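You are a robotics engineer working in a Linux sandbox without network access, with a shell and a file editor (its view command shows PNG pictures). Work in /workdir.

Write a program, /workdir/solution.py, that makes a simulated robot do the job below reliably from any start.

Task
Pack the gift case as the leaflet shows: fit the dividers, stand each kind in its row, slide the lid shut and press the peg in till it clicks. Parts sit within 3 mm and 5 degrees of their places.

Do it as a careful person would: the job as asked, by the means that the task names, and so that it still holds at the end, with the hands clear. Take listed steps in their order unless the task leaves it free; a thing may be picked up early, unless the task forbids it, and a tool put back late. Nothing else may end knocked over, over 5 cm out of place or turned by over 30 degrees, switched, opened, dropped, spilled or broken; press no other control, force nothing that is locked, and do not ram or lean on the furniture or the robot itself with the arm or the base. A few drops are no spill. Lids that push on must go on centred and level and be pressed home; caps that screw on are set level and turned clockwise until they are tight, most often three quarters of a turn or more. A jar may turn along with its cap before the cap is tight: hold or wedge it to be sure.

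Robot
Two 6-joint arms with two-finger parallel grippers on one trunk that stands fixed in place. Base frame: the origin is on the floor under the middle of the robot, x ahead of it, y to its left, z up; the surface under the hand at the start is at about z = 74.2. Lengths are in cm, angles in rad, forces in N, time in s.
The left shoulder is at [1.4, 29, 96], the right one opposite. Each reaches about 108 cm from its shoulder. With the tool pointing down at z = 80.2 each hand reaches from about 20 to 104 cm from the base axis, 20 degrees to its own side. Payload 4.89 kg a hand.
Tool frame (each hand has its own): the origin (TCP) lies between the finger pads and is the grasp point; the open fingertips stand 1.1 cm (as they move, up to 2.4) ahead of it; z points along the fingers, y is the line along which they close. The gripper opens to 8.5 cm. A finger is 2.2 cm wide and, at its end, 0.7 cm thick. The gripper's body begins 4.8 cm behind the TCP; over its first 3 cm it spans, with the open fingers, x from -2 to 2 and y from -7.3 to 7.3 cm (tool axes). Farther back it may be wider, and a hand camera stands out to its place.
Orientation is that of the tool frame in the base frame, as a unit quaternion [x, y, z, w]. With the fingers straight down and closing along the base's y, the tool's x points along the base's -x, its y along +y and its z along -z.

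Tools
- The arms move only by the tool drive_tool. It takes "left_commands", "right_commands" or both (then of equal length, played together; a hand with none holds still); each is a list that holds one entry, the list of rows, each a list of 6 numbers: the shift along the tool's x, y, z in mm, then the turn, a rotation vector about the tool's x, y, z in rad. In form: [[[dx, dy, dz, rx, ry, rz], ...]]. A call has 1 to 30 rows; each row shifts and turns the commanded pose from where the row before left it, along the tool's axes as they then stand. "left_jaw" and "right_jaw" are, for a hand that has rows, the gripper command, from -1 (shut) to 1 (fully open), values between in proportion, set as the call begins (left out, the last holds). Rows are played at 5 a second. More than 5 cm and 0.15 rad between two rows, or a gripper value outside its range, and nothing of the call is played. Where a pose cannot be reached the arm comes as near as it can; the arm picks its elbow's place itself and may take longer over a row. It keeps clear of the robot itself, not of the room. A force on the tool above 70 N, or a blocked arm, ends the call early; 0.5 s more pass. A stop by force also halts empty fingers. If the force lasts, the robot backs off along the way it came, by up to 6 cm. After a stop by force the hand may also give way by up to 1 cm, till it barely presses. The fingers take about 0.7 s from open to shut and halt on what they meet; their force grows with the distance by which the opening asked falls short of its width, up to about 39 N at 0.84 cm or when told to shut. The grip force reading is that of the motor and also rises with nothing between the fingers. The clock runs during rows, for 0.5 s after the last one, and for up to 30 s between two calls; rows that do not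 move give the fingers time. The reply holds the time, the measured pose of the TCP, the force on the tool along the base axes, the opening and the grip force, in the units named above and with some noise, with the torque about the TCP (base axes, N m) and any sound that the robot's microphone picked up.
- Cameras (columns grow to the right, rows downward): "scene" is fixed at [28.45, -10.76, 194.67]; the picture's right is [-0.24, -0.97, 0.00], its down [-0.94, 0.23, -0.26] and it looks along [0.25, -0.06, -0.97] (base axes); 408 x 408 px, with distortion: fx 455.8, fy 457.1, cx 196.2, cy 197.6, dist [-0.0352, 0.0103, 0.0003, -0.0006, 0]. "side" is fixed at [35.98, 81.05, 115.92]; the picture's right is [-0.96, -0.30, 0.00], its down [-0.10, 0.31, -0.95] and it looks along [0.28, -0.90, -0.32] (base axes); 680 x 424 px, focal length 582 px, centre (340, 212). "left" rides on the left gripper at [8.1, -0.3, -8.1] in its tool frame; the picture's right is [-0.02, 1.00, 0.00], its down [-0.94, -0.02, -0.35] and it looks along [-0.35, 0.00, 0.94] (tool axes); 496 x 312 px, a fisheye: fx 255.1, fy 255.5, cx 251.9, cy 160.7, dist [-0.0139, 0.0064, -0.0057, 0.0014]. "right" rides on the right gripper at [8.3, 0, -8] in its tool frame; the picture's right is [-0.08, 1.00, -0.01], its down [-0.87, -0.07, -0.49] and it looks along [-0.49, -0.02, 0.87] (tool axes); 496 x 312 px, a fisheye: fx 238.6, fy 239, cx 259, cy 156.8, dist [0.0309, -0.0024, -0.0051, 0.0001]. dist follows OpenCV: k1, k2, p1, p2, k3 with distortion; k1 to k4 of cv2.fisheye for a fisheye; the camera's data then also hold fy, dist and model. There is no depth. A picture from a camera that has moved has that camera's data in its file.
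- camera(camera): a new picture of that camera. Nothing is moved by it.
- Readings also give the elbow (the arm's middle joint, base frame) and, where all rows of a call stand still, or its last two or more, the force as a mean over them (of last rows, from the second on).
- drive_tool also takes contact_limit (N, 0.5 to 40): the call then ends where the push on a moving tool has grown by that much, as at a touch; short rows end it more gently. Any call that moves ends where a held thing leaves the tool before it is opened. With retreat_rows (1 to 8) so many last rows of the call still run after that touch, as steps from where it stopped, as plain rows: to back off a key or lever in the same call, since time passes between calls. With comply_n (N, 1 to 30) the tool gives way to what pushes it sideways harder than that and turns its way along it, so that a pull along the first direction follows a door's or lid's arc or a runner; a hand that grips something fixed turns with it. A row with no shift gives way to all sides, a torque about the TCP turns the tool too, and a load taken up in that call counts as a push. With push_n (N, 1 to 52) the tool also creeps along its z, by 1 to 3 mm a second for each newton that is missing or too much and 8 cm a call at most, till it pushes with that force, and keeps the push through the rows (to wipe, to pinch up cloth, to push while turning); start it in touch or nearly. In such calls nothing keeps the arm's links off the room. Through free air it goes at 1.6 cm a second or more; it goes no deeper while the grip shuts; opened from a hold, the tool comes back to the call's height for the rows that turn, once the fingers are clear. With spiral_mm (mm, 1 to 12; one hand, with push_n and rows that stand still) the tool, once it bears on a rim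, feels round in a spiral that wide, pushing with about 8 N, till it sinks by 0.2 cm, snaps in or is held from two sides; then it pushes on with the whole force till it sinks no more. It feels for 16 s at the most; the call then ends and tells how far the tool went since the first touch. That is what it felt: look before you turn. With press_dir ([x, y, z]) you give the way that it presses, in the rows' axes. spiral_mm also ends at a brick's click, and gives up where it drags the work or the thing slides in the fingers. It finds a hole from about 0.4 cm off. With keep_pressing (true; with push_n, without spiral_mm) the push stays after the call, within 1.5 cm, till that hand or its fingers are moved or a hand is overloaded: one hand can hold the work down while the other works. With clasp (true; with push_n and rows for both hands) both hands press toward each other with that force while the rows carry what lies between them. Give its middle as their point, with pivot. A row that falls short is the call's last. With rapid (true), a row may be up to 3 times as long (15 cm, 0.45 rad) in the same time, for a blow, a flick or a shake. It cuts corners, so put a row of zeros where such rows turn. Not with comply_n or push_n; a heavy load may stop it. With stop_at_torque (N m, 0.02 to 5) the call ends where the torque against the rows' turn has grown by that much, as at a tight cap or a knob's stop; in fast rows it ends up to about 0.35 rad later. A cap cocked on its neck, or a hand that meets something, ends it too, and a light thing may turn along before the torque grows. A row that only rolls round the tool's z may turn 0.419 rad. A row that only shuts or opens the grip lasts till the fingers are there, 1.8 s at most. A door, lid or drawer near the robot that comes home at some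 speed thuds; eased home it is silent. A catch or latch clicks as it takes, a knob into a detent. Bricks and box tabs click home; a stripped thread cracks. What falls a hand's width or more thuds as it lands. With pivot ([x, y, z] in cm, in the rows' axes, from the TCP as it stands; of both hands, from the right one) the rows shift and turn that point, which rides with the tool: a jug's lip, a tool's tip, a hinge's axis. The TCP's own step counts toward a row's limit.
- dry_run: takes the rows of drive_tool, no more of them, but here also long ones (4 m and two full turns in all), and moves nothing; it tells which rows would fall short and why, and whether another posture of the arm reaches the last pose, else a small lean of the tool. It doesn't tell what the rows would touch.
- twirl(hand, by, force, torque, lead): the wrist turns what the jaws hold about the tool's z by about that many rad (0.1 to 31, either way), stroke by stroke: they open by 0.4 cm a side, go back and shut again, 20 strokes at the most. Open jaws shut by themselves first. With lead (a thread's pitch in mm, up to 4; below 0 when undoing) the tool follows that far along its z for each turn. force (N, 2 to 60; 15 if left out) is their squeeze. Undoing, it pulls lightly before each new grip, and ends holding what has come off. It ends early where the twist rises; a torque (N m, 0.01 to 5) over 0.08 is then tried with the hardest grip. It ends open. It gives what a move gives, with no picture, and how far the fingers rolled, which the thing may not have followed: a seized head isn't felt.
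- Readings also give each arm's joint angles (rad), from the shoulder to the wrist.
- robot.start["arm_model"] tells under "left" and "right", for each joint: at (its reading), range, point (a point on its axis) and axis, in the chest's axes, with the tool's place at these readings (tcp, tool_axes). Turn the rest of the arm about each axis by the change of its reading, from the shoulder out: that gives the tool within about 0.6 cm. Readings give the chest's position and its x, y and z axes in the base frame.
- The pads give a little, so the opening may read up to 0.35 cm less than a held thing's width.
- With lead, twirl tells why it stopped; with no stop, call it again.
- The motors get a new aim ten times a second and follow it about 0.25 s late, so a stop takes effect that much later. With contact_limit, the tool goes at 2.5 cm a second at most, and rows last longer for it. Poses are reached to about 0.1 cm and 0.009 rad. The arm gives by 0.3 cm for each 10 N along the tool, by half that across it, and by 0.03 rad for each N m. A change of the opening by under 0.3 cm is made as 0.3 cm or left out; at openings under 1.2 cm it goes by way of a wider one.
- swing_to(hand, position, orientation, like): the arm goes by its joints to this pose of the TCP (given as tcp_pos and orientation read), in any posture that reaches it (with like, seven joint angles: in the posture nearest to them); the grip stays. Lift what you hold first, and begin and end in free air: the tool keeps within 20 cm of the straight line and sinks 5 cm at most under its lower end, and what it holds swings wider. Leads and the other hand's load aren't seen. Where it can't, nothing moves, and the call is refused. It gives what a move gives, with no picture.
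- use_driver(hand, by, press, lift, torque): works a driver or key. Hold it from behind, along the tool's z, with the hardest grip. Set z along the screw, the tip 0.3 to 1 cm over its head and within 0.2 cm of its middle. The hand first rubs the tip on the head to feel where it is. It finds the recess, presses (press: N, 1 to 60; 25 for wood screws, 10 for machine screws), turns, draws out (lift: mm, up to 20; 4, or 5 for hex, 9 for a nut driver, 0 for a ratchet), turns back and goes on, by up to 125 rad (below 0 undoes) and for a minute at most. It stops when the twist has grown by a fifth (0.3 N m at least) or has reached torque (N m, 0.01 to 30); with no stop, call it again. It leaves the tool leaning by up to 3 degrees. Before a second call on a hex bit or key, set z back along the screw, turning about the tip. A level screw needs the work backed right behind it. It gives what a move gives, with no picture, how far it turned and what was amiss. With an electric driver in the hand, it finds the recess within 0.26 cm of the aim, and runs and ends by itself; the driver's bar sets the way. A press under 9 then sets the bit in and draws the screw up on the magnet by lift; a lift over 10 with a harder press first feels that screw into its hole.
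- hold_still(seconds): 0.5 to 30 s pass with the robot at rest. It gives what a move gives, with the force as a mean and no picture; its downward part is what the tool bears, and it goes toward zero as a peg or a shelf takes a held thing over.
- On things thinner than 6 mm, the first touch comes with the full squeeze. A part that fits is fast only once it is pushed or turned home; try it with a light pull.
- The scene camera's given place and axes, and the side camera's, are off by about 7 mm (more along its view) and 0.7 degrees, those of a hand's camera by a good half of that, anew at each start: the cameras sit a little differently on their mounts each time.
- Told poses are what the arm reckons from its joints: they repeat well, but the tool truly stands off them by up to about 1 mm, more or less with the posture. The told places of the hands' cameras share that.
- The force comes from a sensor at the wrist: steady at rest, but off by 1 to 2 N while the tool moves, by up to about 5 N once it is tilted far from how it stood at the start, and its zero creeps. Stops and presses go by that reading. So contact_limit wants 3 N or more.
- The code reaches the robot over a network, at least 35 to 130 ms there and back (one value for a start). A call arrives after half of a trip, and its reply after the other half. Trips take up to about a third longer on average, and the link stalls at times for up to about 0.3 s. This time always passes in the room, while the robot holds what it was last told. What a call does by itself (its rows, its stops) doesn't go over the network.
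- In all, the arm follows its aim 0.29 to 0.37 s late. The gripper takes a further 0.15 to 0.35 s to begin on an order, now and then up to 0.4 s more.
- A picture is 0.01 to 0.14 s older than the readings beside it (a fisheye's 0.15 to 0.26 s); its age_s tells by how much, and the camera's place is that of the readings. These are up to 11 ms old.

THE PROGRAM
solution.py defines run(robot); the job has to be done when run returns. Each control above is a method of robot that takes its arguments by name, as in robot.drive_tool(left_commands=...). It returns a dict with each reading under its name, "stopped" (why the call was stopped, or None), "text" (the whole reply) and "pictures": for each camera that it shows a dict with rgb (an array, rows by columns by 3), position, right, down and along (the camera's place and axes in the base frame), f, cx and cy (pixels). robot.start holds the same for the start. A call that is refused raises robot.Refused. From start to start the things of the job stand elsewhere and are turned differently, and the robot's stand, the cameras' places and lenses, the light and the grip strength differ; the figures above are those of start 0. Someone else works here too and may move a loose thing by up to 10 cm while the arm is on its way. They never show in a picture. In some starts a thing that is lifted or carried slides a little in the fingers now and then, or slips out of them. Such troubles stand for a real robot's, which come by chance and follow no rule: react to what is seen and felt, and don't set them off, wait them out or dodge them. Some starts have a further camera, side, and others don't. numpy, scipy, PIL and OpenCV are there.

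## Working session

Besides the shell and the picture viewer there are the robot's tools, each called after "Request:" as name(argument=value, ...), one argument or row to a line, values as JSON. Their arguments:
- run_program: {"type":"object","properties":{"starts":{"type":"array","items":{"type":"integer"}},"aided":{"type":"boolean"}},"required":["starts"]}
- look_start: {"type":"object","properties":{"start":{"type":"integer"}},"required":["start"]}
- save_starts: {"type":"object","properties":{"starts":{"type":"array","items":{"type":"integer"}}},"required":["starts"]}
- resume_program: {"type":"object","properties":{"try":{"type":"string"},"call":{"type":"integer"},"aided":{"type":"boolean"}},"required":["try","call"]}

Start 0 reads:
time: 0.0
left_tcp_pos: [55.18, 10.39, 104.56]
left_orientation: [-0.001, 1.0, -0.001, 0.001]
left_wrist_force: [0.0, 0.0, 0.0]
left_torque: [0.0, 0.0, 0.0]
left_width: 8.52
left_grip_force: 0.1
left_joint angles: [0.34, 0.206, 0.0, 1.593, 1.801, 1.571, 0.342]
left_elbow: [13.9, 38.42, 137.6]
right_tcp_pos: [59.96, -30.12, 106.74]
right_orientation: [0.001, 1.0, 0.0, 0.0]
right_wrist_force: [0.0, 0.0, 0.0]
right_torque: [0.0, 0.0, 0.0]
right_width: 8.52
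right_grip_force: 0.1
right_joint angles: [-0.028, 0.12, 0.0, 1.635, 1.756, 1.571, -0.026]
right_elbow: [11.11, -41.4, 138.21]
chest position: [0.0, 0.01, 96.0]
chest axes: [[1.0, -0.0005, 0.0], [0.0005, 1.0, 0.0], [0.0, 0.0, 1.0]]
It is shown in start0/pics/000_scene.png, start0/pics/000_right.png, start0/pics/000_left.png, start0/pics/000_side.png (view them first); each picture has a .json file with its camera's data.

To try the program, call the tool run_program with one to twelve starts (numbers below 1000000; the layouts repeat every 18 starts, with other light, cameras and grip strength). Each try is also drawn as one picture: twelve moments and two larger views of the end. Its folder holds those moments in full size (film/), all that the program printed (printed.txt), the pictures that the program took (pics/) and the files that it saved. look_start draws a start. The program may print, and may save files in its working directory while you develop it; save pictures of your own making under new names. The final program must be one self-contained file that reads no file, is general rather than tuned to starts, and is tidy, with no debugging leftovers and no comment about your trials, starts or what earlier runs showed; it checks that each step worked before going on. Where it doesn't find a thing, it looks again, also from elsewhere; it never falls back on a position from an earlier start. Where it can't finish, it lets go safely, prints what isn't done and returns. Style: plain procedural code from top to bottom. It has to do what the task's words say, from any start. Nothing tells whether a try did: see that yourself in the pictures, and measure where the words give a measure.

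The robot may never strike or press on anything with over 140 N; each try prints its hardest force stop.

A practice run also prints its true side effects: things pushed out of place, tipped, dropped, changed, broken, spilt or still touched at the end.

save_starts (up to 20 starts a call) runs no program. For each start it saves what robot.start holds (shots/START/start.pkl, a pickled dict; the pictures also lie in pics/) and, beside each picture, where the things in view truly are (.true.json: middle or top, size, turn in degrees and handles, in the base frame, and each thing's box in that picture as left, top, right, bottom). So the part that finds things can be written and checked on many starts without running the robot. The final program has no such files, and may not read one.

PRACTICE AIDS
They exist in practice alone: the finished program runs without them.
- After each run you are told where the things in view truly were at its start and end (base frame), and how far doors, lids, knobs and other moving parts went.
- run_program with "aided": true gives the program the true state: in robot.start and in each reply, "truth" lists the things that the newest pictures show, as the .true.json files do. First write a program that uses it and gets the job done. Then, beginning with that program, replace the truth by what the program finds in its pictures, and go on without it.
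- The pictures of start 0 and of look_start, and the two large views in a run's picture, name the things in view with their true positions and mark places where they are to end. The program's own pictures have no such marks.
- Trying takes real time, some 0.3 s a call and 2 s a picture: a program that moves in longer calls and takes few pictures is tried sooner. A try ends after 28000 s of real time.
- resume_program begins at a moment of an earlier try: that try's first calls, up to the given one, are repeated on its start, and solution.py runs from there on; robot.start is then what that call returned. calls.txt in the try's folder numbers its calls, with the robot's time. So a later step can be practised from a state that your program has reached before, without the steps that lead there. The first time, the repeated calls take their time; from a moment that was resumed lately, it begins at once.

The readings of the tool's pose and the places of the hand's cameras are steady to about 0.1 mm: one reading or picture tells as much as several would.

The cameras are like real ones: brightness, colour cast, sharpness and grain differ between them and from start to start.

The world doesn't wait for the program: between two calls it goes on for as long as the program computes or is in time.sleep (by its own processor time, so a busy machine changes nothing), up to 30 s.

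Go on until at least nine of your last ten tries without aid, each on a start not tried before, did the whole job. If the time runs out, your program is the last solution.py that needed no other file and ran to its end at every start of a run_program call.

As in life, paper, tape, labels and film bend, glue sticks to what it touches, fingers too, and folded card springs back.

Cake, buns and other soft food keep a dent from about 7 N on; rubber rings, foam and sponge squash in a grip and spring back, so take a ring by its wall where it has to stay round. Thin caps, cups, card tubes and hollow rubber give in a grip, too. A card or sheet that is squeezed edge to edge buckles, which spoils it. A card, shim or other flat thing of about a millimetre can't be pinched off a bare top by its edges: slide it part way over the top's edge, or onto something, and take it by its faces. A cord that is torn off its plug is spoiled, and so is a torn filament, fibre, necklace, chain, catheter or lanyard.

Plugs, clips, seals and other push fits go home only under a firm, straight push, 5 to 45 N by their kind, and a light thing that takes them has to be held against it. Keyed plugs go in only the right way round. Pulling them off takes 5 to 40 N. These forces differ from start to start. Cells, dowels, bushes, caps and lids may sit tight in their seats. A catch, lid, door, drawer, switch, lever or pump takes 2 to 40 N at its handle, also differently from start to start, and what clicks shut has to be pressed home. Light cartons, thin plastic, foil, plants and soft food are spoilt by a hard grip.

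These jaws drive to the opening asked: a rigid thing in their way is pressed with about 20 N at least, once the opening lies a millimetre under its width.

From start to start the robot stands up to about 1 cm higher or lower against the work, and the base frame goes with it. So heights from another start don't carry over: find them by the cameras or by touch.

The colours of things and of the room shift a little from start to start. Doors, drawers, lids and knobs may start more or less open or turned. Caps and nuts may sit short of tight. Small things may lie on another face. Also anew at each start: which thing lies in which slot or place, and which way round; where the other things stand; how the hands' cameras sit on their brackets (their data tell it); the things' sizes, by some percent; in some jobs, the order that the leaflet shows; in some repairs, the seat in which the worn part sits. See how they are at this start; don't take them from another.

```bash
cd /workdir; ls -laR . | head -50; for f in start0/pics/*.json; do echo $f; cat $f; echo; done; nproc; free -g; python3 -c "import cv2, numpy, scipy; print(cv2.__version__, numpy.__version__, scipy.__version__)"
```

```text
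.:
total 16
drwxr-xr-x  4 agent agent 4096 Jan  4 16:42 .
drwxr-xr-x 22 root  root  4096 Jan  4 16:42 ..
drwxr-xr-x  2 agent agent 4096 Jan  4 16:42 pics
drwxr-xr-x  3 agent agent 4096 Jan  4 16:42 start0

./pics:
total 8
drwxr-xr-x 2 agent agent 4096 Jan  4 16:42 .
drwxr-xr-x 4 agent agent 4096 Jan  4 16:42 ..

./start0:
total 12
drwxr-xr-x 3 agent agent 4096 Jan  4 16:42 .
drwxr-xr-x 4 agent agent 4096 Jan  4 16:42 ..
drwxr-xr-x 2 agent agent 4096 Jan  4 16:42 pics

./start0/pics:
total 1160
drwxr-xr-x 2 agent agent   4096 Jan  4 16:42 .
drwxr-xr-x 3 agent agent   4096 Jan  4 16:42 ..
-rw-r--r-- 1 agent agent    273 Jan  1  1970 000_left.json
-rw-r--r-- 1 agent agent 267184 Jan  1  1970 000_left.png
-rw-r--r-- 1 agent agent    275 Jan  1  1970 000_right.json
-rw-r--r-- 1 agent agent 230805 Jan  1  1970 000_right.png
-rw-r--r-- 1 agent agent    276 Jan  1  1970 000_scene.json
-rw-r--r-- 1 agent agent 239550 Jan  1  1970 000_scene.png
-rw-r--r-- 1 agent agent    196 Jan  1  1970 000_side.json
-rw-r--r-- 1 agent agent 414767 Jan  1  1970 000_side.png
start0/pics/000_left.json
{"position": [47.18, 9.96, 112.63], "right": [0.0199, 0.9998, 0.0013], "down": [0.9355, -0.0191, 0.3528], "along": [0.3527, -0.0058, -0.9358], "f": 255.1, "cx": 251.9, "cy": 160.7, "fy": 255.5, "dist": [-0.0139, 0.0064, -0.0057, 0.0014], "model": "fisheye", "age_s": 0.196}
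start0/pics/000_right.json
{"position": [51.71, -30.11, 114.71], "right": [0.0789, 0.9968, 0.0145], "down": [0.8682, -0.0759, 0.4903], "along": [0.4899, -0.0261, -0.8714], "f": 238.6, "cx": 259.0, "cy": 156.8, "fy": 239.0, "dist": [0.0309, -0.0024, -0.0051, 0.0001], "model": "fisheye", "age_s": 0.195}
start0/pics/000_scene.json
{"position": [28.45, -10.76, 194.67], "right": [-0.2395, -0.9709, 0.0], "down": [-0.9378, 0.2313, -0.2589], "along": [0.2513, -0.062, -0.9659], "f": 455.8, "cx": 196.2, "cy": 197.6, "fy": 457.1, "dist": [-0.0352, 0.0103, 0.0003, -0.0006, 0], "model": "radial", "age_s": 0.037}
start0/pics/000_side.json
{"position": [35.98, 81.05, 115.92], "right": [-0.9552, -0.2959, 0.0], "down": [-0.0951, 0.307, -0.9469], "along": [0.2802, -0.9046, -0.3214], "f": 582.5, "cx": 340.0, "cy": 212.0, "age_s": 0.023}
2
               total        used        free      shared  buff/cache   available
Mem:               3           0           3           0           0           3
Swap:              0           0           0
4.12.0 2.3.5 1.16.1
```

View /workdir/start0/pics/000_scene.png

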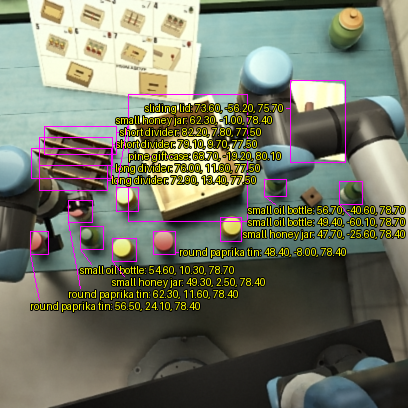

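View /workdir/start0/pics/000_right.png

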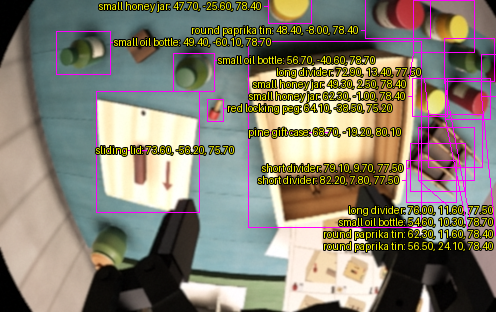

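View /workdir/start0/pics/000_left.png

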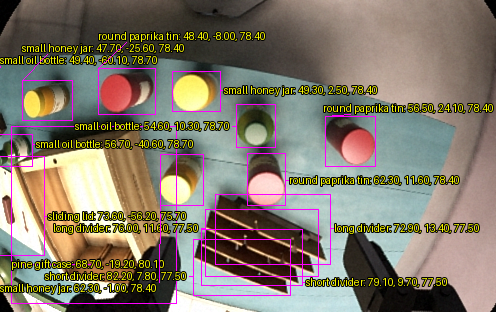

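View /workdir/start0/pics/000_side.png

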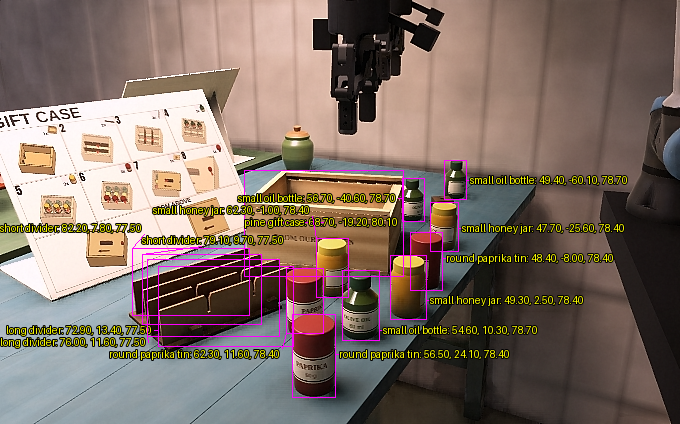

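Request:
save_starts(
  starts=[0,1,2,3,4,5,6,7,8,9,10,11,12,13,14,15,16,17],
)

```text
shots/0: start.pkl, pics/000_scene.true.json, pics/000_right.true.json, pics/000_left.true.json, pics/000_side.true.json
shots/1: start.pkl, pics/000_scene.true.json, pics/000_right.true.json, pics/000_left.true.json, pics/000_side.true.json
shots/2: start.pkl, pics/000_scene.true.json, pics/000_right.true.json, pics/000_left.true.json, pics/000_side.true.json
shots/3: start.pkl, pics/000_scene.true.json, pics/000_right.true.json, pics/000_left.true.json, pics/000_side.true.json
shots/4: start.pkl, pics/000_scene.true.json, pics/000_right.true.json, pics/000_left.true.json, pics/000_side.true.json
shots/5: start.pkl, pics/000_scene.true.json, pics/000_right.true.json, pics/000_left.true.json, pics/000_side.true.json
shots/6: start.pkl, pics/000_scene.true.json, pics/000_right.true.json, pics/000_left.true.json, pics/000_side.true.json
shots/7: start.pkl, pics/000_scene.true.json, pics/000_right.true.json, pics/000_left.true.json, pics/000_side.true.json
shots/8: start.pkl, pics/000_scene.true.json, pics/000_right.true.json, pics/000_left.true.json, pics/000_side.true.json
shots/9: start.pkl, pics/000_scene.true.json, pics/000_right.true.json, pics/000_left.true.json, pics/000_side.true.json
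shots/10: start.pkl, pics/000_scene.true.json, pics/000_right.true.json, pics/000_left.true.json, pics/000_side.true.json
shots/11: start.pkl, pics/000_scene.true.json, pics/000_right.true.json, pics/000_left.true.json, pics/000_side.true.json
shots/12: start.pkl, pics/000_scene.true.json, pics/000_right.true.json, pics/000_left.true.json, pics/000_side.true.json
shots/13: start.pkl, pics/000_scene.true.json, pics/000_right.true.json, pics/000_left.true.json, pics/000_side.true.json
shots/14: start.pkl, pics/000_scene.true.json, pics/000_right.true.json, pics/000_left.true.json, pics/000_side.true.json
shots/15: start.pkl, pics/000_scene.true.json, pics/000_right.true.json, pics/000_left.true.json, pics/000_side.true.json
shots/16: start.pkl, pics/000_scene.true.json, pics/000_right.true.json, pics/000_left.true.json, pics/000_side.true.json
shots/17: start.pkl, pics/000_scene.true.json, pics/000_right.true.json, pics/000_left.true.json, pics/000_side.true.json
```

```bash
cd /workdir; ls shots/0 shots/0/pics; cat shots/0/pics/000_scene.true.json; echo; cat shots/0/pics/000_right.true.json; python3 -c "
import pickle
d=pickle.load(open('shots/0/start.pkl','rb'))
for k,v in d.items():
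    if k=='pictures':
        for c,p in v.items(): print(c,{a:(b if a!='rgb' else b.shape) for a,b in p.items()})
    else: print(k,v)
"; pip list 2>/dev/null
```

```text
shots/0:
pics
start.pkl

shots/0/pics:
000_left.json
000_left.png
000_left.true.json
000_right.json
000_right.png
000_right.true.json
000_scene.json
000_scene.png
000_scene.true.json
000_side.json
000_side.png
000_side.true.json
{"time_s": 0.0, "things": [{"name": "pine gift case", "centre": [68.7, -19.2, 80.1], "size": [25.5, 22.9, 11.8], "yaw": -174.0, "tilt": 0, "foot_top_z": [74.2, 86.0], "box": [128, 94, 247, 221]}, {"name": "long divider", "centre": [72.9, 13.4, 77.5], "size": [21.8, 0.3, 5.3], "yaw": 59.0, "tilt": 0, "foot_top_z": [74.9, 80.2], "box": [39, 165, 107, 190]}, {"name": "short divider", "centre": [79.1, 9.7, 77.5], "size": [19.8, 0.3, 5.3], "yaw": 59.0, "tilt": 0, "foot_top_z": [74.9, 80.2], "box": [39, 137, 112, 165]}, {"name": "long divider", "centre": [76.0, 11.6, 77.5], "size": [21.8, 0.3, 5.3], "yaw": 59.0, "tilt": 0, "foot_top_z": [74.9, 80.2], "box": [31, 148, 111, 178]}, {"name": "short divider", "centre": [82.2, 7.8, 77.5], "size": [19.8, 0.3, 5.3], "yaw": 59.0, "tilt": 0, "foot_top_z": [74.9, 80.2], "box": [44, 126, 116, 154]}, {"name": "small oil bottle", "centre": [56.7, -40.6, 78.7], "size": [5.1, 5.1, 8.9], "yaw": -120.0, "tilt": 0, "foot_top_z": [74.2, 83.1], "box": [264, 179, 286, 196]}, {"name": "small oil bottle", "centre": [54.6, 10.3, 78.7], "size": [5.1, 5.1, 8.9], "yaw": -176.0, "tilt": 0, "foot_top_z": [74.2, 83.1], "box": [80, 226, 103, 249]}, {"name": "small oil bottle", "centre": [49.4, -60.1, 78.7], "size": [5.1, 5.1, 8.9], "yaw": -92.0, "tilt": 0, "foot_top_z": [74.2, 83.1], "box": [339, 181, 362, 204]}, {"name": "small honey jar", "centre": [47.7, -25.6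, 78.4], "size": [5.1, 5.1, 8.4], "yaw": 116.0, "tilt": 0, "foot_top_z": [74.2, 82.6], "box": [220, 217, 241, 241]}, {"name": "small honey jar", "centre": [62.3, -1.0, 78.4], "size": [5.1, 5.1, 8.4], "yaw": -65.0, "tilt": 0, "foot_top_z": [74.2, 82.6], "box": [116, 187, 138, 211]}, {"name": "small honey jar", "centre": [49.3, 2.5, 78.4], "size": [5.1, 5.1, 8.4], "yaw": -4.0, "tilt": 0, "foot_top_z": [74.2, 82.6], "box": [112, 238, 136, 261]}, {"name": "round paprika tin", "centre": [62.3, 11.6, 78.4], "size": [5.1, 5.1, 8.4], "yaw": -122.0, "tilt": 0, "foot_top_z": [74.2, 82.6], "box": [68, 200, 92, 222]}, {"name": "round paprika tin", "centre": [48.4, -8.0, 78.4], "size": [5.1, 5.1, 8.4], "yaw": 81.0, "tilt": 0, "foot_top_z": [74.2, 82.6], "box": [153, 231, 175, 254]}, {"name": "round paprika tin", "centre": [56.5, 24.1, 78.4], "size": [5.1, 5.1, 8.4], "yaw": -169.0, "tilt": 0, "foot_top_z": [74.2, 82.6], "box": [30, 231, 48, 254]}, {"name": "sliding lid", "centre": [73.6, -56.2, 75.7], "size": [24.1, 21.2, 3.0], "yaw": 161.0, "tilt": 0, "foot_top_z": [74.2, 77.2], "box": [290, 80, 345, 162]}, {"name": "red locking peg", "centre": [64.1, -38.5, 75.2], "size": [1.9, 1.9, 3.8], "yaw": -110.0, "tilt": 92, "foot_top_z": [74.0, 76.3]}]}
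{"time_s": 0.0, "things": [{"name": "pine gift case", "centre": [68.7, -19.2, 80.1], "size": [25.5, 22.9, 11.8], "yaw": -174.0, "tilt": 0, "foot_top_z": [74.2, 86.0], "box": [248, 41, 421, 227]}, {"name": "long divider", "centre": [72.9, 13.4, 77.5], "size": [21.8, 0.3, 5.3], "yaw": 59.0, "tilt": 0, "foot_top_z": [74.9, 80.2], "box": [428, 114, 482, 167]}, {"name": "short divider", "centre": [79.1, 9.7, 77.5], "size": [19.8, 0.3, 5.3], "yaw": 59.0, "tilt": 0, "foot_top_z": [74.9, 80.2], "box": [410, 143, 465, 191]}, {"name": "long divider", "centre": [76.0, 11.6, 77.5], "size": [21.8, 0.3, 5.3], "yaw": 59.0, "tilt": 0, "foot_top_z": [74.9, 80.2], "box": [418, 127, 474, 180]}, {"name": "short divider", "centre": [82.2, 7.8, 77.5], "size": [19.8, 0.3, 5.3], "yaw": 59.0, "tilt": 0, "foot_top_z": [74.9, 80.2], "box": [406, 160, 456, 202]}, {"name": "small oil bottle", "centre": [56.7, -40.6, 78.7], "size": [5.1, 5.1, 8.9], "yaw": -120.0, "tilt": 0, "foot_top_z": [74.2, 83.1], "box": [173, 53, 214, 91]}, {"name": "small oil bottle", "centre": [54.6, 10.3, 78.7], "size": [5.1, 5.1, 8.9], "yaw": -176.0, "tilt": 0, "foot_top_z": [74.2, 83.1], "box": [444, 38, 494, 81]}, {"name": "small oil bottle", "centre": [49.4, -60.1, 78.7], "size": [5.1, 5.1, 8.9], "yaw": -92.0, "tilt": 0, "foot_top_z": [74.2, 83.1], "box": [56, 31, 110, 74]}, {"name": "small honey jar", "centre": [47.7, -25.6, 78.4], "size": [5.1, 5.1, 8.4], "yaw": 116.0, "tilt": 0, "foot_top_z": [74.2, 82.6], "box": [268, -17, 311, 23]}, {"name": "small honey jar", "centre": [62.3, -1.0, 78.4], "size": [5.1, 5.1, 8.4], "yaw": -65.0, "tilt": 0, "foot_top_z": [74.2, 82.6], "box": [412, 78, 447, 116]}, {"name": "small honey jar", "centre": [49.3, 2.5, 78.4], "size": [5.1, 5.1, 8.4], "yaw": -4.0, "tilt": 0, "foot_top_z": [74.2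, 82.6], "box": [413, 0, 474, 52]}, {"name": "round paprika tin", "centre": [62.3, 11.6, 78.4], "size": [5.1, 5.1, 8.4], "yaw": -122.0, "tilt": 0, "foot_top_z": [74.2, 82.6], "box": [445, 78, 490, 119]}, {"name": "round paprika tin", "centre": [48.4, -8.0, 78.4], "size": [5.1, 5.1, 8.4], "yaw": 81.0, "tilt": 0, "foot_top_z": [74.2, 82.6], "box": [365, -15, 430, 38]}, {"name": "round paprika tin", "centre": [56.5, 24.1, 78.4], "size": [5.1, 5.1, 8.4], "yaw": -169.0, "tilt": 0, "foot_top_z": [74.2, 82.6], "box": [481, 54, 525, 96]}, {"name": "sliding lid", "centre": [73.6, -56.2, 75.7], "size": [24.1, 21.2, 3.0], "yaw": 161.0, "tilt": 0, "foot_top_z": [74.2, 77.2], "box": [96, 91, 199, 212]}, {"name": "red locking peg", "centre": [64.1, -38.5, 75.2], "size": [1.9, 1.9, 3.8], "yaw": -110.0, "tilt": 92, "foot_top_z": [74.0, 76.3], "box": [207, 99, 223, 121]}]}stopped None
text time: 0.0
left_tcp_pos: [55.18, 10.39, 104.56]
left_orientation: [-0.001, 1.0, -0.001, 0.001]
left_wrist_force: [0.0, 0.0, 0.0]
left_torque: [0.0, 0.0, 0.0]
left_width: 8.52
left_grip_force: 0.1
left_joint angles: [0.34, 0.206, 0.0, 1.593, 1.801, 1.571, 0.342]
left_elbow: [13.9, 38.42, 137.6]
right_tcp_pos: [59.96, -30.12, 106.74]
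right_orientation: [0.001, 1.0, 0.0, 0.0]
right_wrist_force: [0.0, 0.0, 0.0]
right_torque: [0.0, 0.0, 0.0]
right_width: 8.52
right_grip_force: 0.1
right_joint angles: [-0.028, 0.12, 0.0, 1.635, 1.756, 1.571, -0.026]
right_elbow: [11.11, -41.4, 138.21]
chest position: [0.0, 0.01, 96.0]
chest axes: [[1.0, -0.0005, 0.0], [0.0005, 1.0, 0.0], [0.0, 0.0, 1.0]]
time 0.0
left_tcp_pos [55.18, 10.39, 104.56]
left_orientation [-0.001, 1.0, -0.001, 0.001]
left_wrist_force [0.0, 0.0, 0.0]
left_torque [0.0, 0.0, 0.0]
left_width 8.52
left_grip_force 0.1
left_joint angles [0.34, 0.206, 0.0, 1.593, 1.801, 1.571, 0.342]
left_elbow [13.9, 38.42, 137.6]
right_tcp_pos [59.96, -30.12, 106.74]
right_orientation [0.001, 1.0, 0.0, 0.0]
right_wrist_force [0.0, 0.0, 0.0]
right_torque [0.0, 0.0, 0.0]
right_width 8.52
right_grip_force 0.1
right_joint angles [-0.028, 0.12, 0.0, 1.635, 1.756, 1.571, -0.026]
right_elbow [11.11, -41.4, 138.21]
chest position [0.0, 0.01, 96.0]
chest axes [[1.0, -0.0005, 0.0], [0.0005, 1.0, 0.0], [0.0, 0.0, 1.0]]
scene {'position': array([ 28.45, -10.76, 194.67]), 'right': array([-0.2395, -0.9709,  0.    ]), 'down': array([-0.9378,  0.2313, -0.2589]), 'along': array([ 0.2513, -0.062 , -0.9659]), 'f': 455.8, 'cx': 196.2, 'cy': 197.6, 'fy': 457.1, 'dist': array([-0.0352,  0.0103,  0.0003, -0.0006,  0.    ]), 'model': 'radial', 'age_s': 0.037, 'rgb': (408, 408, 3)}
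right {'position': array([ 51.71, -30.11, 114.71]), 'right': array([0.0789, 0.9968, 0.0145]), 'down': array([ 0.8682, -0.0759,  0.4903]), 'along': array([ 0.4899, -0.0261, -0.8714]), 'f': 238.6, 'cx': 259.0, 'cy': 156.8, 'fy': 239.0, 'dist': array([ 0.0309, -0.0024, -0.0051,  0.0001]), 'model': 'fisheye', 'age_s': 0.195, 'rgb': (312, 496, 3)}
left {'position': array([ 47.18,   9.96, 112.63]), 'right': array([0.0199, 0.9998, 0.0013]), 'down': array([ 0.9355, -0.0191,  0.3528]), 'along': array([ 0.3527, -0.0058, -0.9358]), 'f': 255.1, 'cx': 251.9, 'cy': 160.7, 'fy': 255.5, 'dist': array([-0.0139,  0.0064, -0.0057,  0.0014]), 'model': 'fisheye', 'age_s': 0.196, 'rgb': (312, 496, 3)}
side {'position': array([ 35.98,  81.05, 115.92]), 'right': array([-0.9552, -0.2959,  0.    ]), 'down': array([-0.0951,  0.307 , -0.9469]), 'along': array([ 0.2802, -0.9046, -0.3214]), 'f': 582.5, 'cx': 340.0, 'cy': 212.0, 'age_s': 0.023, 'rgb': (424, 680, 3)}
arm_model {'left': {'at': [0.33982, 0.20508, 0.0, 1.59383, 1.80083, 1.57027, 0.34121], 'range': [[-2.96706, 2.96706], [-1.65806, 1.95477], [0.0, 0.0], [0.03491, 2.86234], [-1.15192, 4.76475], [-2.96706, 2.96706], [-3.05433, 3.05433]], 'point': [[6.0, 42.0, 0.0], [1.4, 28.99, 0.0], [1.4, 28.99, 0.0], [13.93, 38.46, 41.61], [49.93, 25.73, 32.74], [45.7, 13.76, 32.74], [55.14, 10.41, 22.76]], 'axis': [[0.0, 0.0, -1.0], [0.3333, 0.9428, 0.0], [0.0, 0.0, 0.0], [0.3333, 0.9428, 0.0], [-0.3333, -0.9428, 0.0], [0.9428, -0.3333, 0.0018], [-0.0016, 0.001, 1.0]], 'slides': [False, False, False, False, False, False, False], 'tcp': [55.16, 10.4, 8.56], 'tool_axes': [[-1.0, -0.0015, -0.0016], [-0.0015, 1.0, -0.001], [0.0016, -0.001, -1.0]]}, 'right': {'at': [-0.0274, 0.1206, 0.0, 1.6359, 1.7565, 1.57149, -0.02618], 'range': [[-2.96706, 2.96706], [-1.65806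, 1.95477], [0.0, 0.0], [0.03491, 2.86234], [-1.15192, 4.76475], [-2.96706, 2.96706], [-3.05433, 3.05433]], 'point': [[6.0, -42.0, 0.0], [6.38, -28.21, 0.0], [6.38, -28.21, 0.0], [11.13, -41.44, 42.19], [49.64, -42.49, 34.95], [49.99, -29.8, 34.95], [59.99, -30.08, 24.95]], 'axis': [[0.0, 0.0, 1.0], [0.0273, 0.9996, 0.0], [0.0, 0.0, 0.0], [0.0273, 0.9996, 0.0], [-0.0273, -0.9996, 0.0], [-0.9996, 0.0273, 0.0], [-0.0001, -0.0007, -1.0]], 'slides': [False, False, False, False, False, False, False], 'tcp': [59.99, -30.09, 10.75], 'tool_axes': [[-1.0, 0.0012, 0.0001], [0.0012, 1.0, -0.0007], [-0.0001, -0.0007, -1.0]]}}
```

```bash
cd /workdir; mkdir -p dev v; cat > dev/mont.py <<'E'
import cv2, numpy as np, sys
def mont(files, out, cols=3, scale=1.0, label=True):
    ims=[]
    for f in files:
        im=cv2.imread(f) if isinstance(f,str) else f
        if im is None: continue
        im=cv2.resize(im,None,fx=scale,fy=scale,interpolation=cv2.INTER_CUBIC)
        if label and isinstance(f,str): cv2.putText(im,f[-34:],(3,14),0,0.45,(0,255,255),1)
        ims.append(im)
    h=max(i.shape[0] for i in ims); w=max(i.shape[1] for i in ims)
    rows=(len(ims)+cols-1)//cols
    M=np.zeros((rows*h,cols*w,3),np.uint8)
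    for k,i in enumerate(ims): M[k//cols*h:k//cols*h+i.shape[0],k%cols*w:k%cols*w+i.shape[1]]=i
    cv2.imwrite(out,M)
if __name__=='__main__':
    mont(sys.argv[4:],sys.argv[1],int(sys.argv[2]),float(sys.argv[3]))
E
python3 dev/mont.py v/a.png 3 1.5 shots/{0..8}/pics/000_scene.png; python3 dev/mont.py v/b.png 3 1.5 shots/{9..17}/pics/000_scene.png;  python3 dev/mont.py v/c.png 1 2.5 shots/0/pics/000_side.png
python3 - <<'E'
import json,pickle
for s in range(18):
    T={}
    for c in ['scene','left','right','side']:
        for t in json.load(open(f'shots/{s}/pics/000_{c}.true.json'))['things']:
            T[(t['name'],tuple(t['centre']))]=t
    d=pickle.load(open(f'shots/{s}/start.pkl','rb'))
    print('--',s,len(T),d['left_tcp_pos'],d['right_tcp_pos'],list(d['pictures']), d['pictures']['scene']['position'], d['pictures']['scene']['rgb'].shape,d['pictures']['left']['rgb'].shape)
    seen=set()
    for k,t in sorted(T.items()):
        if any(w in k[0] for w in ['jar','tin','bottle']):
            if k[0] not in seen: print('  ',t['name'],t['size'],[kk[1][:2] for kk in T if kk[0]==k[0]])
            seen.add(k[0])
        else: print('  ',t['name'],t['centre'],t['size'],t['yaw'],t['tilt'],t['foot_top_z'], {a:b for a,b in t.items() if a not in ('name','centre','size','yaw','tilt','foot_top_z','box')} or '')
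E
```

```text
-- 0 16 [55.18, 10.39, 104.56] [59.96, -30.12, 106.74] ['scene', 'right', 'left', 'side'] [ 28.45 -10.76 194.67] (408, 408, 3) (312, 496, 3)
   long divider [72.9, 13.4, 77.5] [21.8, 0.3, 5.3] 59.0 0 [74.9, 80.2] 
   long divider [76.0, 11.6, 77.5] [21.8, 0.3, 5.3] 59.0 0 [74.9, 80.2] 
   pine gift case [68.7, -19.2, 80.1] [25.5, 22.9, 11.8] -174.0 0 [74.2, 86.0] 
   red locking peg [64.1, -38.5, 75.2] [1.9, 1.9, 3.8] -110.0 92 [74.0, 76.3] 
   round paprika tin [5.1, 5.1, 8.4] [(62.3, 11.6), (48.4, -8.0), (56.5, 24.1)]
   short divider [79.1, 9.7, 77.5] [19.8, 0.3, 5.3] 59.0 0 [74.9, 80.2] 
   short divider [82.2, 7.8, 77.5] [19.8, 0.3, 5.3] 59.0 0 [74.9, 80.2] 
   sliding lid [73.6, -56.2, 75.7] [24.1, 21.2, 3.0] 161.0 0 [74.2, 77.2] 
   small honey jar [5.1, 5.1, 8.4] [(47.7, -25.6), (62.3, -1.0), (49.3, 2.5)]
   small oil bottle [5.1, 5.1, 8.9] [(56.7, -40.6), (54.6, 10.3), (49.4, -60.1)]
-- 1 16 [70.56, 36.65, 103.72] [52.63, -19.28, 105.97] ['scene', 'right', 'left', 'side'] [ 28.19  -0.65 192.2 ] (408, 408, 3) (312, 496, 3)
   long divider [67.2, 31.3, 77.6] [21.0, 0.3, 5.1] 92.0 0 [75.0, 80.1] 
   long divider [70.7, 31.4, 77.6] [21.0, 0.3, 5.1] 92.0 0 [75.0, 80.1] 
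   pine gift case [67.5, 7.0, 80.1] [24.5, 22.1, 11.3] -90.0 0 [74.4, 85.7] 
   red locking peg [50.9, -23.2, 75.3] [1.8, 1.8, 3.7] -138.0 92 [74.2, 76.4] 
   round paprika tin [4.9, 4.9, 8.1] [(84.2, 27.0), (50.7, 4.9), (50.4, 18.4)]
   short divider [74.2, 31.5, 77.6] [19.1, 0.3, 5.1] 92.0 0 [75.0, 80.1] 
   short divider [77.6, 31.6, 77.6] [19.1, 0.3, 5.1] 92.0 0 [75.0, 80.1] 
   sliding lid [85.0, -29.9, 75.8] [23.2, 20.4, 2.9] 110.0 0 [74.4, 77.3] 
   small honey jar [4.9, 4.9, 8.1] [(49.0, -15.6), (58.5, -15.0), (83.3, 37.7)]
   small oil bottle [4.9, 4.9, 8.6] [(45.6, 39.2), (54.0, 36.8), (50.3, -31.8)]
-- 2 16 [67.09, 29.18, 103.8] [53.04, -18.1, 108.13] ['scene', 'right', 'left', 'side'] [ 92.78 -30.92 191.67] (408, 408, 3) (312, 496, 3)
   long divider [76.2, 23.9, 76.3] [20.8, 0.3, 5.1] 63.0 0 [73.8, 78.9] 
   long divider [79.3, 22.4, 76.3] [20.8, 0.3, 5.1] 63.0 0 [73.8, 78.9] 
   pine gift case [74.2, -7.0, 78.8] [24.3, 21.9, 11.2] -90.0 0 [73.2, 84.4] 
   red locking peg [61.5, -30.7, 74.1] [1.8, 1.8, 3.6] 152.0 92 [73.0, 75.2] 
   round paprika tin [4.9, 4.9, 8.0] [(64.4, 10.5), (57.9, 4.1), (47.0, -34.0)]
   short divider [82.4, 20.8, 76.3] [18.9, 0.3, 5.1] 63.0 0 [73.8, 78.9] 
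   short divider [85.4, 19.2, 76.3] [18.9, 0.3, 5.1] 63.0 0 [73.8, 78.9] 
   sliding lid [79.6, -39.8, 74.6] [23.0, 20.2, 2.8] 51.0 0 [73.2, 76.0] 
   small honey jar [4.9, 4.9, 8.0] [(54.9, -49.7), (81.4, 38.9), (51.5, -10.2)]
   small oil bottle [4.9, 4.9, 8.5] [(68.7, 23.7), (58.2, 27.2), (51.5, -20.1)]
-- 3 16 [52.28, 20.17, 104.84] [55.92, -30.41, 106.16] ['scene', 'right', 'left', 'side'] [ 77.31   8.   196.94] (408, 408, 3) (312, 496, 3)
   long divider [75.2, 30.5, 76.8] [21.7, 0.3, 5.3] 81.0 0 [74.2, 79.4] 
   long divider [78.8, 29.9, 76.8] [21.7, 0.3, 5.3] 81.0 0 [74.2, 79.4] 
   pine gift case [75.8, -2.4, 79.4] [25.3, 22.8, 11.7] -83.0 0 [73.5, 85.2] 
   red locking peg [75.4, -36.1, 74.5] [1.9, 1.9, 3.8] -17.0 92 [73.3, 75.6] 
   round paprika tin [5.1, 5.1, 8.3] [(52.2, 8.7), (58.4, -35.7), (55.7, 35.1)]
   short divider [82.3, 29.3, 76.8] [19.7, 0.3, 5.3] 81.0 0 [74.2, 79.4] 
   short divider [85.8, 28.8, 76.8] [19.7, 0.3, 5.3] 81.0 0 [74.2, 79.4] 
   sliding lid [97.4, -29.3, 75.0] [24.0, 21.1, 2.9] -180.0 0 [73.5, 76.5] 
   small honey jar [5.1, 5.1, 8.3] [(53.4, 24.4), (56.6, -24.3), (55.0, 15.6)]
   small oil bottle [5.1, 5.1, 8.8] [(57.5, -13.7), (69.3, 32.7), (54.9, -0.5)]
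-- 4 16 [64.57, 29.93, 108.04] [58.6, -18.11, 103.88] ['scene', 'right', 'left', 'side'] [ 48.   -11.15 191.63] (408, 408, 3) (312, 496, 3)
   long divider [74.5, 38.7, 77.2] [19.6, 0.3, 4.8] 133.0 0 [74.8, 79.6] 
   long divider [76.9, 40.9, 77.2] [19.6, 0.3, 4.8] 133.0 0 [74.8, 79.6] 
   pine gift case [73.3, 9.8, 79.5] [22.8, 20.6, 10.6] -86.0 0 [74.2, 84.8] 
   red locking peg [70.6, -35.2, 75.1] [1.7, 1.7, 3.4] -166.0 92 [74.0, 76.1] 
   round paprika tin [4.6, 4.6, 7.5] [(53.9, 33.6), (89.5, 2.3), (55.2, -4.3)]
   short divider [79.2, 43.1, 77.2] [17.8, 0.3, 4.8] 133.0 0 [74.8, 79.6] 
   short divider [81.6, 45.3, 77.2] [17.8, 0.3, 4.8] 133.0 0 [74.8, 79.6] 
   sliding lid [89.2, -22.9, 75.6] [21.7, 19.0, 2.7] -73.0 0 [74.2, 76.9] 
   small honey jar [4.6, 4.6, 7.5] [(49.5, 40.6), (58.4, -20.6), (87.5, 12.3)]
   small oil bottle [4.6, 4.6, 8.0] [(55.3, 2.7), (50.7, 24.3), (66.8, -13.8)]
-- 5 16 [56.01, 20.91, 112.81] [56.87, -29.04, 105.54] ['scene', 'right', 'left', 'side'] [ 50.39   9.83 190.81] (408, 408, 3) (312, 496, 3)
   long divider [82.2, 17.5, 77.9] [19.6, 0.3, 4.8] 89.0 0 [75.5, 80.3] 
   long divider [85.5, 17.5, 77.9] [19.6, 0.3, 4.8] 89.0 0 [75.5, 80.3] 
   pine gift case [78.3, -13.9, 80.2] [22.8, 20.5, 10.5] 175.0 0 [75.0, 85.5] 
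   red locking peg [68.3, -40.0, 75.8] [1.7, 1.7, 3.4] -105.0 92 [74.8, 76.9] 
   round paprika tin [4.6, 4.6, 7.5] [(102.6, 5.6), (60.9, -2.1), (58.6, -22.5)]
   short divider [88.7, 17.4, 77.9] [17.8, 0.3, 4.8] 89.0 0 [75.5, 80.3] 
   short divider [91.9, 17.4, 77.9] [17.8, 0.3, 4.8] 89.0 0 [75.5, 80.3] 
   sliding lid [88.8, -41.4, 76.3] [21.6, 19.0, 2.7] 2.0 0 [75.0, 77.6] 
   small honey jar [4.6, 4.6, 7.5] [(61.1, -33.9), (54.3, -31.1), (75.6, 28.9)]
   small oil bottle [4.6, 4.6, 8.0] [(73.7, 3.6), (74.3, 17.6), (57.8, -49.1)]
-- 6 16 [68.66, 22.72, 101.47] [52.42, -19.94, 110.18] ['scene', 'right', 'left', 'side'] [ 68.22 -37.96 187.75] (408, 408, 3) (312, 496, 3)
   long divider [76.6, 21.9, 77.0] [20.7, 0.3, 5.0] 68.0 0 [74.5, 79.5] 
   long divider [79.7, 20.7, 77.0] [20.7, 0.3, 5.0] 68.0 0 [74.5, 79.5] 
   pine gift case [74.1, -5.0, 79.4] [24.1, 21.7, 11.1] -97.0 0 [73.9, 85.0] 
   red locking peg [71.8, -34.6, 74.8] [1.8, 1.8, 3.6] -21.0 92 [73.5, 76.0] 
   round paprika tin [4.9, 4.9, 7.9] [(67.1, 21.8), (62.6, 11.7), (68.1, 36.0)]
   short divider [82.9, 19.4, 77.0] [18.8, 0.3, 5.0] 68.0 0 [74.5, 79.5] 
   short divider [86.1, 18.2, 77.0] [18.8, 0.3, 5.0] 68.0 0 [74.5, 79.5] 
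   sliding lid [89.0, -34.7, 75.3] [22.8, 20.1, 2.8] 178.0 0 [73.9, 76.7] 
   small honey jar [4.8, 4.8, 7.9] [(54.2, 3.5), (54.2, -9.8), (57.4, -29.7)]
   small oil bottle [4.8, 4.8, 8.4] [(53.2, -17.2), (58.6, 23.4), (58.9, -47.4)]
-- 7 16 [55.62, 7.08, 103.66] [60.13, -51.5, 111.32] ['scene', 'right', 'left', 'side'] [ 38.03 -14.98 188.58] (408, 408, 3) (312, 496, 3)
   long divider [84.3, 18.1, 76.9] [21.1, 0.3, 5.1] 63.0 0 [74.4, 79.5] 
   long divider [87.4, 16.5, 76.9] [21.1, 0.3, 5.1] 63.0 0 [74.4, 79.5] 
   pine gift case [77.0, -13.4, 79.4] [24.6, 22.1, 11.4] -75.0 0 [73.8, 85.1] 
   red locking peg [66.4, -40.8, 74.7] [1.8, 1.8, 3.7] -103.0 92 [73.6, 75.8] 
   round paprika tin [5.0, 5.0, 8.1] [(71.3, 8.6), (56.8, -51.3), (58.7, 13.5)]
   short divider [90.5, 15.0, 76.9] [19.1, 0.3, 5.1] 63.0 0 [74.4, 79.5] 
   short divider [93.6, 13.4, 76.9] [19.1, 0.3, 5.1] 63.0 0 [74.4, 79.5] 
   sliding lid [81.9, -46.5, 75.2] [23.3, 20.5, 2.9] -91.0 0 [73.8, 76.6] 
   small honey jar [4.9, 4.9, 8.1] [(61.4, 24.7), (65.0, -29.6), (56.4, 5.9)]
   small oil bottle [4.9, 4.9, 8.6] [(70.7, 20.7), (54.5, -30.4), (57.1, -5.1)]
-- 8 16 [51.49, 22.26, 106.83] [51.35, -22.52, 104.28] ['scene', 'right', 'left', 'side'] [ 76.61 -40.37 190.24] (408, 408, 3) (312, 496, 3)
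   long divider [72.5, 28.5, 76.5] [19.3, 0.3, 4.7] 82.0 0 [74.2, 78.9] 
   long divider [75.7, 28.0, 76.5] [19.3, 0.3, 4.7] 82.0 0 [74.2, 78.9] 
   pine gift case [67.1, 0.6, 78.8] [22.5, 20.2, 10.4] -99.0 0 [73.6, 84.0] 
   red locking peg [53.2, -31.2, 74.5] [1.7, 1.7, 3.4] -9.0 92 [73.6, 75.4] 
   round paprika tin [4.5, 4.5, 7.4] [(42.8, -36.2), (85.9, 5.7), (46.3, -27.5)]
   short divider [78.8, 27.6, 76.5] [17.5, 0.3, 4.7] 82.0 0 [74.2, 78.9] 
   short divider [82.0, 27.1, 76.5] [17.5, 0.3, 4.7] 82.0 0 [74.2, 78.9] 
   sliding lid [75.0, -41.2, 74.9] [21.3, 18.7, 2.6] -63.0 0 [73.6, 76.3] 
   small honey jar [4.5, 4.5, 7.4] [(48.3, -20.2), (58.9, 18.4), (59.4, 30.8)]
   small oil bottle [4.5, 4.5, 7.9] [(51.0, 27.3), (50.8, 3.6), (57.5, 41.2)]
-- 9 16 [67.66, 41.48, 103.7] [53.87, -15.4, 106.41] ['scene', 'right', 'left', 'side'] [ 43.82  -4.94 195.77] (408, 408, 3) (312, 496, 3)
   long divider [88.8, 38.1, 77.6] [20.3, 0.3, 4.9] 75.0 0 [75.2, 80.1] 
   long divider [92.1, 37.2, 77.6] [20.3, 0.3, 4.9] 75.0 0 [75.2, 80.1] 
   pine gift case [89.4, 7.5, 80.1] [23.6, 21.3, 10.9] 15.0 0 [74.6, 85.5] 
   red locking peg [85.2, -25.0, 75.5] [1.8, 1.8, 3.5] -66.0 92 [74.4, 76.6] 
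   round paprika tin [4.8, 4.8, 7.8] [(63.1, 38.8), (68.7, 2.0), (73.6, 54.0)]
   short divider [95.3, 36.4, 77.6] [18.4, 0.3, 4.9] 75.0 0 [75.2, 80.1] 
   short divider [98.5, 35.5, 77.6] [18.4, 0.3, 4.9] 75.0 0 [75.2, 80.1] 
   sliding lid [104.8, -26.1, 76.0] [22.4, 19.7, 2.8] -30.0 0 [74.6, 77.4] 
   small honey jar [4.7, 4.7, 7.8] [(73.7, -9.5), (76.6, 39.4), (67.2, 27.1)]
   small oil bottle [4.7, 4.7, 8.3] [(71.2, -33.5), (81.2, -13.0), (73.7, -18.0)]
-- 10 16 [47.28, -4.13, 111.27] [53.5, -57.71, 104.96] ['scene', 'right', 'left', 'side'] [ 46.3  -24.97 191.43] (408, 408, 3) (312, 496, 3)
   long divider [80.4, -14.1, 76.4] [19.6, 0.3, 4.8] 39.0 0 [74.0, 78.8] 
   long divider [82.4, -16.6, 76.4] [19.6, 0.3, 4.8] 39.0 0 [74.0, 78.8] 
   pine gift case [67.3, -41.1, 78.7] [22.9, 20.6, 10.6] -126.0 0 [73.4, 84.0] 
   red locking peg [44.2, -46.7, 74.3] [1.7, 1.7, 3.4] -4.0 92 [73.4, 75.2] 
   round paprika tin [4.6, 4.6, 7.5] [(52.0, -31.4), (104.6, -18.6), (83.4, 7.8)]
   short divider [84.5, -19.1, 76.4] [17.8, 0.3, 4.8] 39.0 0 [74.0, 78.8] 
   short divider [86.5, -21.7, 76.4] [17.8, 0.3, 4.8] 39.0 0 [74.0, 78.8] 
   sliding lid [62.9, -74.6, 74.8] [21.7, 19.1, 2.7] 145.0 0 [73.4, 76.1] 
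   small honey jar [4.6, 4.6, 7.5] [(47.8, -53.9), (101.0, -33.5), (72.2, -7.4)]
   small oil bottle [4.6, 4.6, 8.0] [(29.6, -64.0), (92.7, -40.9), (46.3, -40.3)]
-- 11 16 [53.6, 26.47, 105.13] [52.93, -18.37, 103.06] ['scene', 'right', 'left', 'side'] [ 47.38 -23.58 191.43] (408, 408, 3) (312, 496, 3)
   long divider [72.4, 34.0, 77.4] [20.5, 0.3, 5.0] 88.0 0 [74.9, 79.8] 
   long divider [75.8, 33.8, 77.4] [20.5, 0.3, 5.0] -92.0 0 [74.9, 79.8] 
   pine gift case [69.0, 1.1, 79.8] [23.9, 21.5, 11.0] -80.0 0 [74.3, 85.3] 
   red locking peg [68.1, -18.3, 75.2] [1.8, 1.8, 3.6] -33.0 92 [74.1, 76.3] 
   round paprika tin [4.8, 4.8, 7.9] [(64.3, 19.3), (54.7, -15.6), (57.9, -23.8)]
   short divider [79.2, 33.7, 77.4] [18.6, 0.3, 5.0] 88.0 0 [74.9, 79.8] 
   short divider [82.5, 33.6, 77.4] [18.6, 0.3, 5.0] 88.0 0 [74.9, 79.8] 
   sliding lid [99.8, -22.4, 75.7] [22.6, 19.9, 2.8] -73.0 0 [74.3, 77.1] 
   small honey jar [4.8, 4.8, 7.9] [(84.1, 14.6), (71.9, -42.8), (55.0, 26.8)]
   small oil bottle [4.8, 4.8, 8.4] [(51.3, 14.4), (51.2, 40.4), (59.8, -31.8)]
-- 12 16 [52.49, 33.22, 104.6] [55.37, -8.65, 106.14] ['scene', 'right', 'left', 'side'] [ 99.66 -17.64 192.76] (408, 408, 3) (312, 496, 3)
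   long divider [65.1, 42.1, 77.6] [20.8, 0.3, 5.1] 94.0 0 [75.1, 80.1] 
   long divider [68.5, 42.4, 77.6] [20.8, 0.3, 5.1] 94.0 0 [75.1, 80.1] 
   pine gift case [80.5, 8.2, 80.1] [24.3, 21.8, 11.2] 111.0 0 [74.5, 85.7] 
   red locking peg [76.5, -11.1, 75.4] [1.8, 1.8, 3.6] -147.0 92 [74.3, 76.5] 
   round paprika tin [4.9, 4.9, 8.0] [(69.6, -8.4), (58.1, -0.3), (68.2, -34.7)]
   short divider [72.0, 42.6, 77.6] [18.9, 0.3, 5.1] 94.0 0 [75.1, 80.1] 
   short divider [75.4, 42.9, 77.6] [18.9, 0.3, 5.1] 94.0 0 [75.1, 80.1] 
   sliding lid [95.8, -22.3, 75.9] [23.0, 20.2, 2.8] -94.0 0 [74.5, 77.3] 
   small honey jar [4.9, 4.9, 8.0] [(62.7, 4.9), (47.2, 47.9), (53.8, 12.7)]
   small oil bottle [4.9, 4.9, 8.5] [(50.1, 33.7), (61.3, 22.1), (57.0, 38.8)]
-- 13 16 [62.34, 17.19, 106.86] [59.3, -45.49, 101.87] ['scene', 'right', 'left', 'side'] [ 48.44  -4.79 195.18] (408, 408, 3) (312, 496, 3)
   long divider [86.8, 14.8, 76.9] [22.1, 0.3, 5.4] 67.0 0 [74.2, 79.6] 
   long divider [90.1, 13.4, 76.9] [22.1, 0.3, 5.4] 67.0 0 [74.2, 79.6] 
   pine gift case [79.8, -11.6, 79.6] [25.7, 23.2, 11.9] -114.0 0 [73.6, 85.5] 
   red locking peg [59.5, -56.8, 74.6] [1.9, 1.9, 3.9] 140.0 92 [73.4, 75.7] 
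   round paprika tin [5.2, 5.2, 8.5] [(76.1, 11.5), (76.8, 20.6), (79.1, 34.8)]
   short divider [93.5, 11.9, 76.9] [20.1, 0.3, 5.4] 67.0 0 [74.2, 79.6] 
   short divider [96.9, 10.5, 76.9] [20.1, 0.3, 5.4] 67.0 0 [74.2, 79.6] 
   sliding lid [90.0, -50.6, 75.1] [24.4, 21.5, 3.0] -131.0 0 [73.6, 76.6] 
   small honey jar [5.1, 5.1, 8.5] [(59.2, -35.8), (98.7, -30.0), (67.2, -26.5)]
   small oil bottle [5.1, 5.1, 9.0] [(60.2, -44.2), (59.7, -18.6), (100.0, -14.9)]
-- 14 16 [60.18, 24.56, 108.73] [49.62, -25.83, 105.2] ['scene', 'right', 'left', 'side'] [ 36.47  -7.61 188.88] (408, 408, 3) (312, 496, 3)
   long divider [72.2, 32.6, 76.5] [20.7, 0.3, 5.0] 63.0 0 [74.0, 79.0] 
   long divider [75.2, 31.1, 76.5] [20.7, 0.3, 5.0] 63.0 0 [74.0, 79.0] 
   pine gift case [64.7, 5.8, 79.0] [24.1, 21.7, 11.2] -108.0 0 [73.4, 84.6] 
   red locking peg [67.9, -31.6, 74.3] [1.8, 1.8, 3.6] -20.0 92 [73.2, 75.4] 
   round paprika tin [4.9, 4.9, 7.9] [(61.1, 25.4), (82.1, 5.2), (49.9, 34.1)]
   short divider [78.3, 29.5, 76.5] [18.8, 0.3, 5.0] 63.0 0 [74.0, 79.0] 
   short divider [81.3, 28.0, 76.5] [18.8, 0.3, 5.0] 63.0 0 [74.0, 79.0] 
   sliding lid [82.4, -27.2, 74.8] [22.9, 20.1, 2.8] 98.0 0 [73.4, 76.2] 
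   small honey jar [4.8, 4.8, 7.9] [(60.3, 32.0), (53.7, -25.5), (50.7, 25.0)]
   small oil bottle [4.8, 4.8, 8.5] [(47.5, 3.3), (47.7, -32.0), (57.8, -15.4)]
-- 15 16 [54.75, 11.86, 109.44] [53.69, -38.32, 110.94] ['scene', 'right', 'left', 'side'] [ 86.9  -18.02 198.65] (408, 408, 3) (312, 496, 3)
   long divider [87.5, 10.0, 77.1] [21.2, 0.3, 5.2] 71.0 0 [74.5, 79.6] 
   long divider [90.8, 8.9, 77.1] [21.2, 0.3, 5.2] 71.0 0 [74.5, 79.6] 
   pine gift case [83.3, -14.7, 79.6] [24.7, 22.2, 11.4] -3.0 0 [73.9, 85.3] 
   red locking peg [59.4, -34.1, 74.8] [1.9, 1.9, 3.7] 151.0 92 [73.7, 75.9] 
   round paprika tin [5.0, 5.0, 8.1] [(63.1, -41.7), (64.1, 0.2), (59.3, -54.2)]
   short divider [94.1, 7.7, 77.1] [19.3, 0.3, 5.2] 71.0 0 [74.5, 79.6] 
   short divider [97.4, 6.5, 77.1] [19.3, 0.3, 5.2] 71.0 0 [74.5, 79.6] 
   sliding lid [84.7, -50.8, 75.3] [23.4, 20.6, 2.9] -169.0 0 [73.9, 76.8] 
   small honey jar [4.9, 4.9, 8.1] [(66.3, 15.4), (58.0, -23.2), (75.5, 3.8)]
   small oil bottle [4.9, 4.9, 8.7] [(91.3, 27.9), (62.6, -12.4), (68.6, -33.1)]
-- 16 16 [54.08, 14.75, 111.65] [58.06, -22.84, 110.03] ['scene', 'right', 'left', 'side'] [ 52.16 -19.01 198.17] (408, 408, 3) (312, 496, 3)
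   long divider [84.1, 20.6, 77.5] [22.3, 0.3, 5.4] 84.0 0 [74.8, 80.2] 
   long divider [87.8, 20.3, 77.5] [22.3, 0.3, 5.4] 84.0 0 [74.8, 80.2] 
   pine gift case [77.1, -5.8, 80.2] [26.0, 23.4, 12.0] -97.0 0 [74.2, 86.2] 
   red locking peg [71.6, -47.8, 75.2] [1.9, 1.9, 3.9] 32.0 92 [74.1, 76.2] 
   round paprika tin [5.2, 5.2, 8.6] [(70.6, 36.8), (59.8, -13.0), (93.8, -1.8)]
   short divider [91.5, 19.9, 77.5] [20.2, 0.3, 5.4] 84.0 0 [74.8, 80.2] 
   short divider [95.1, 19.5, 77.5] [20.2, 0.3, 5.4] 84.0 0 [74.8, 80.2] 
   sliding lid [88.3, -41.6, 75.7] [24.6, 21.6, 3.0] -162.0 0 [74.2, 77.2] 
   small honey jar [5.2, 5.2, 8.6] [(70.1, -30.3), (59.3, -1.0), (60.6, -46.3)]
   small oil bottle [5.2, 5.2, 9.1] [(61.8, -30.5), (69.5, 25.8), (64.3, 13.5)]
-- 17 16 [46.46, 31.29, 112.24] [54.02, -14.92, 109.15] ['scene', 'right', 'left', 'side'] [ 81.6    3.07 197.53] (408, 408, 3) (312, 496, 3)
   long divider [59.5, 39.6, 77.5] [20.1, 0.3, 4.9] 108.0 0 [75.0, 79.9] 
   long divider [62.7, 40.7, 77.5] [20.1, 0.3, 4.9] 108.0 0 [75.0, 79.9] 
   pine gift case [61.0, 14.5, 79.9] [23.4, 21.0, 10.8] -71.0 0 [74.5, 85.3] 
   red locking peg [57.1, -12.9, 75.3] [1.8, 1.8, 3.5] -101.0 92 [74.3, 76.4] 
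   round paprika tin [4.7, 4.7, 7.7] [(59.4, 60.2), (76.4, 43.1), (45.7, 40.1)]
   short divider [65.5, 42.3, 77.5] [18.2, 0.3, 4.9] 108.0 4 [75.0, 79.9] 
   short divider [69.0, 42.7, 77.5] [18.2, 0.3, 4.9] 108.0 0 [75.0, 79.9] 
   sliding lid [95.3, -2.5, 75.8] [22.2, 19.5, 2.7] -9.0 0 [74.5, 77.2] 
   small honey jar [4.7, 4.7, 7.7] [(48.8, -0.2), (62.8, -28.2), (46.3, 9.7)]
   small oil bottle [4.7, 4.7, 8.2] [(50.6, 31.4), (63.7, -6.4), (37.9, 51.6)]
```

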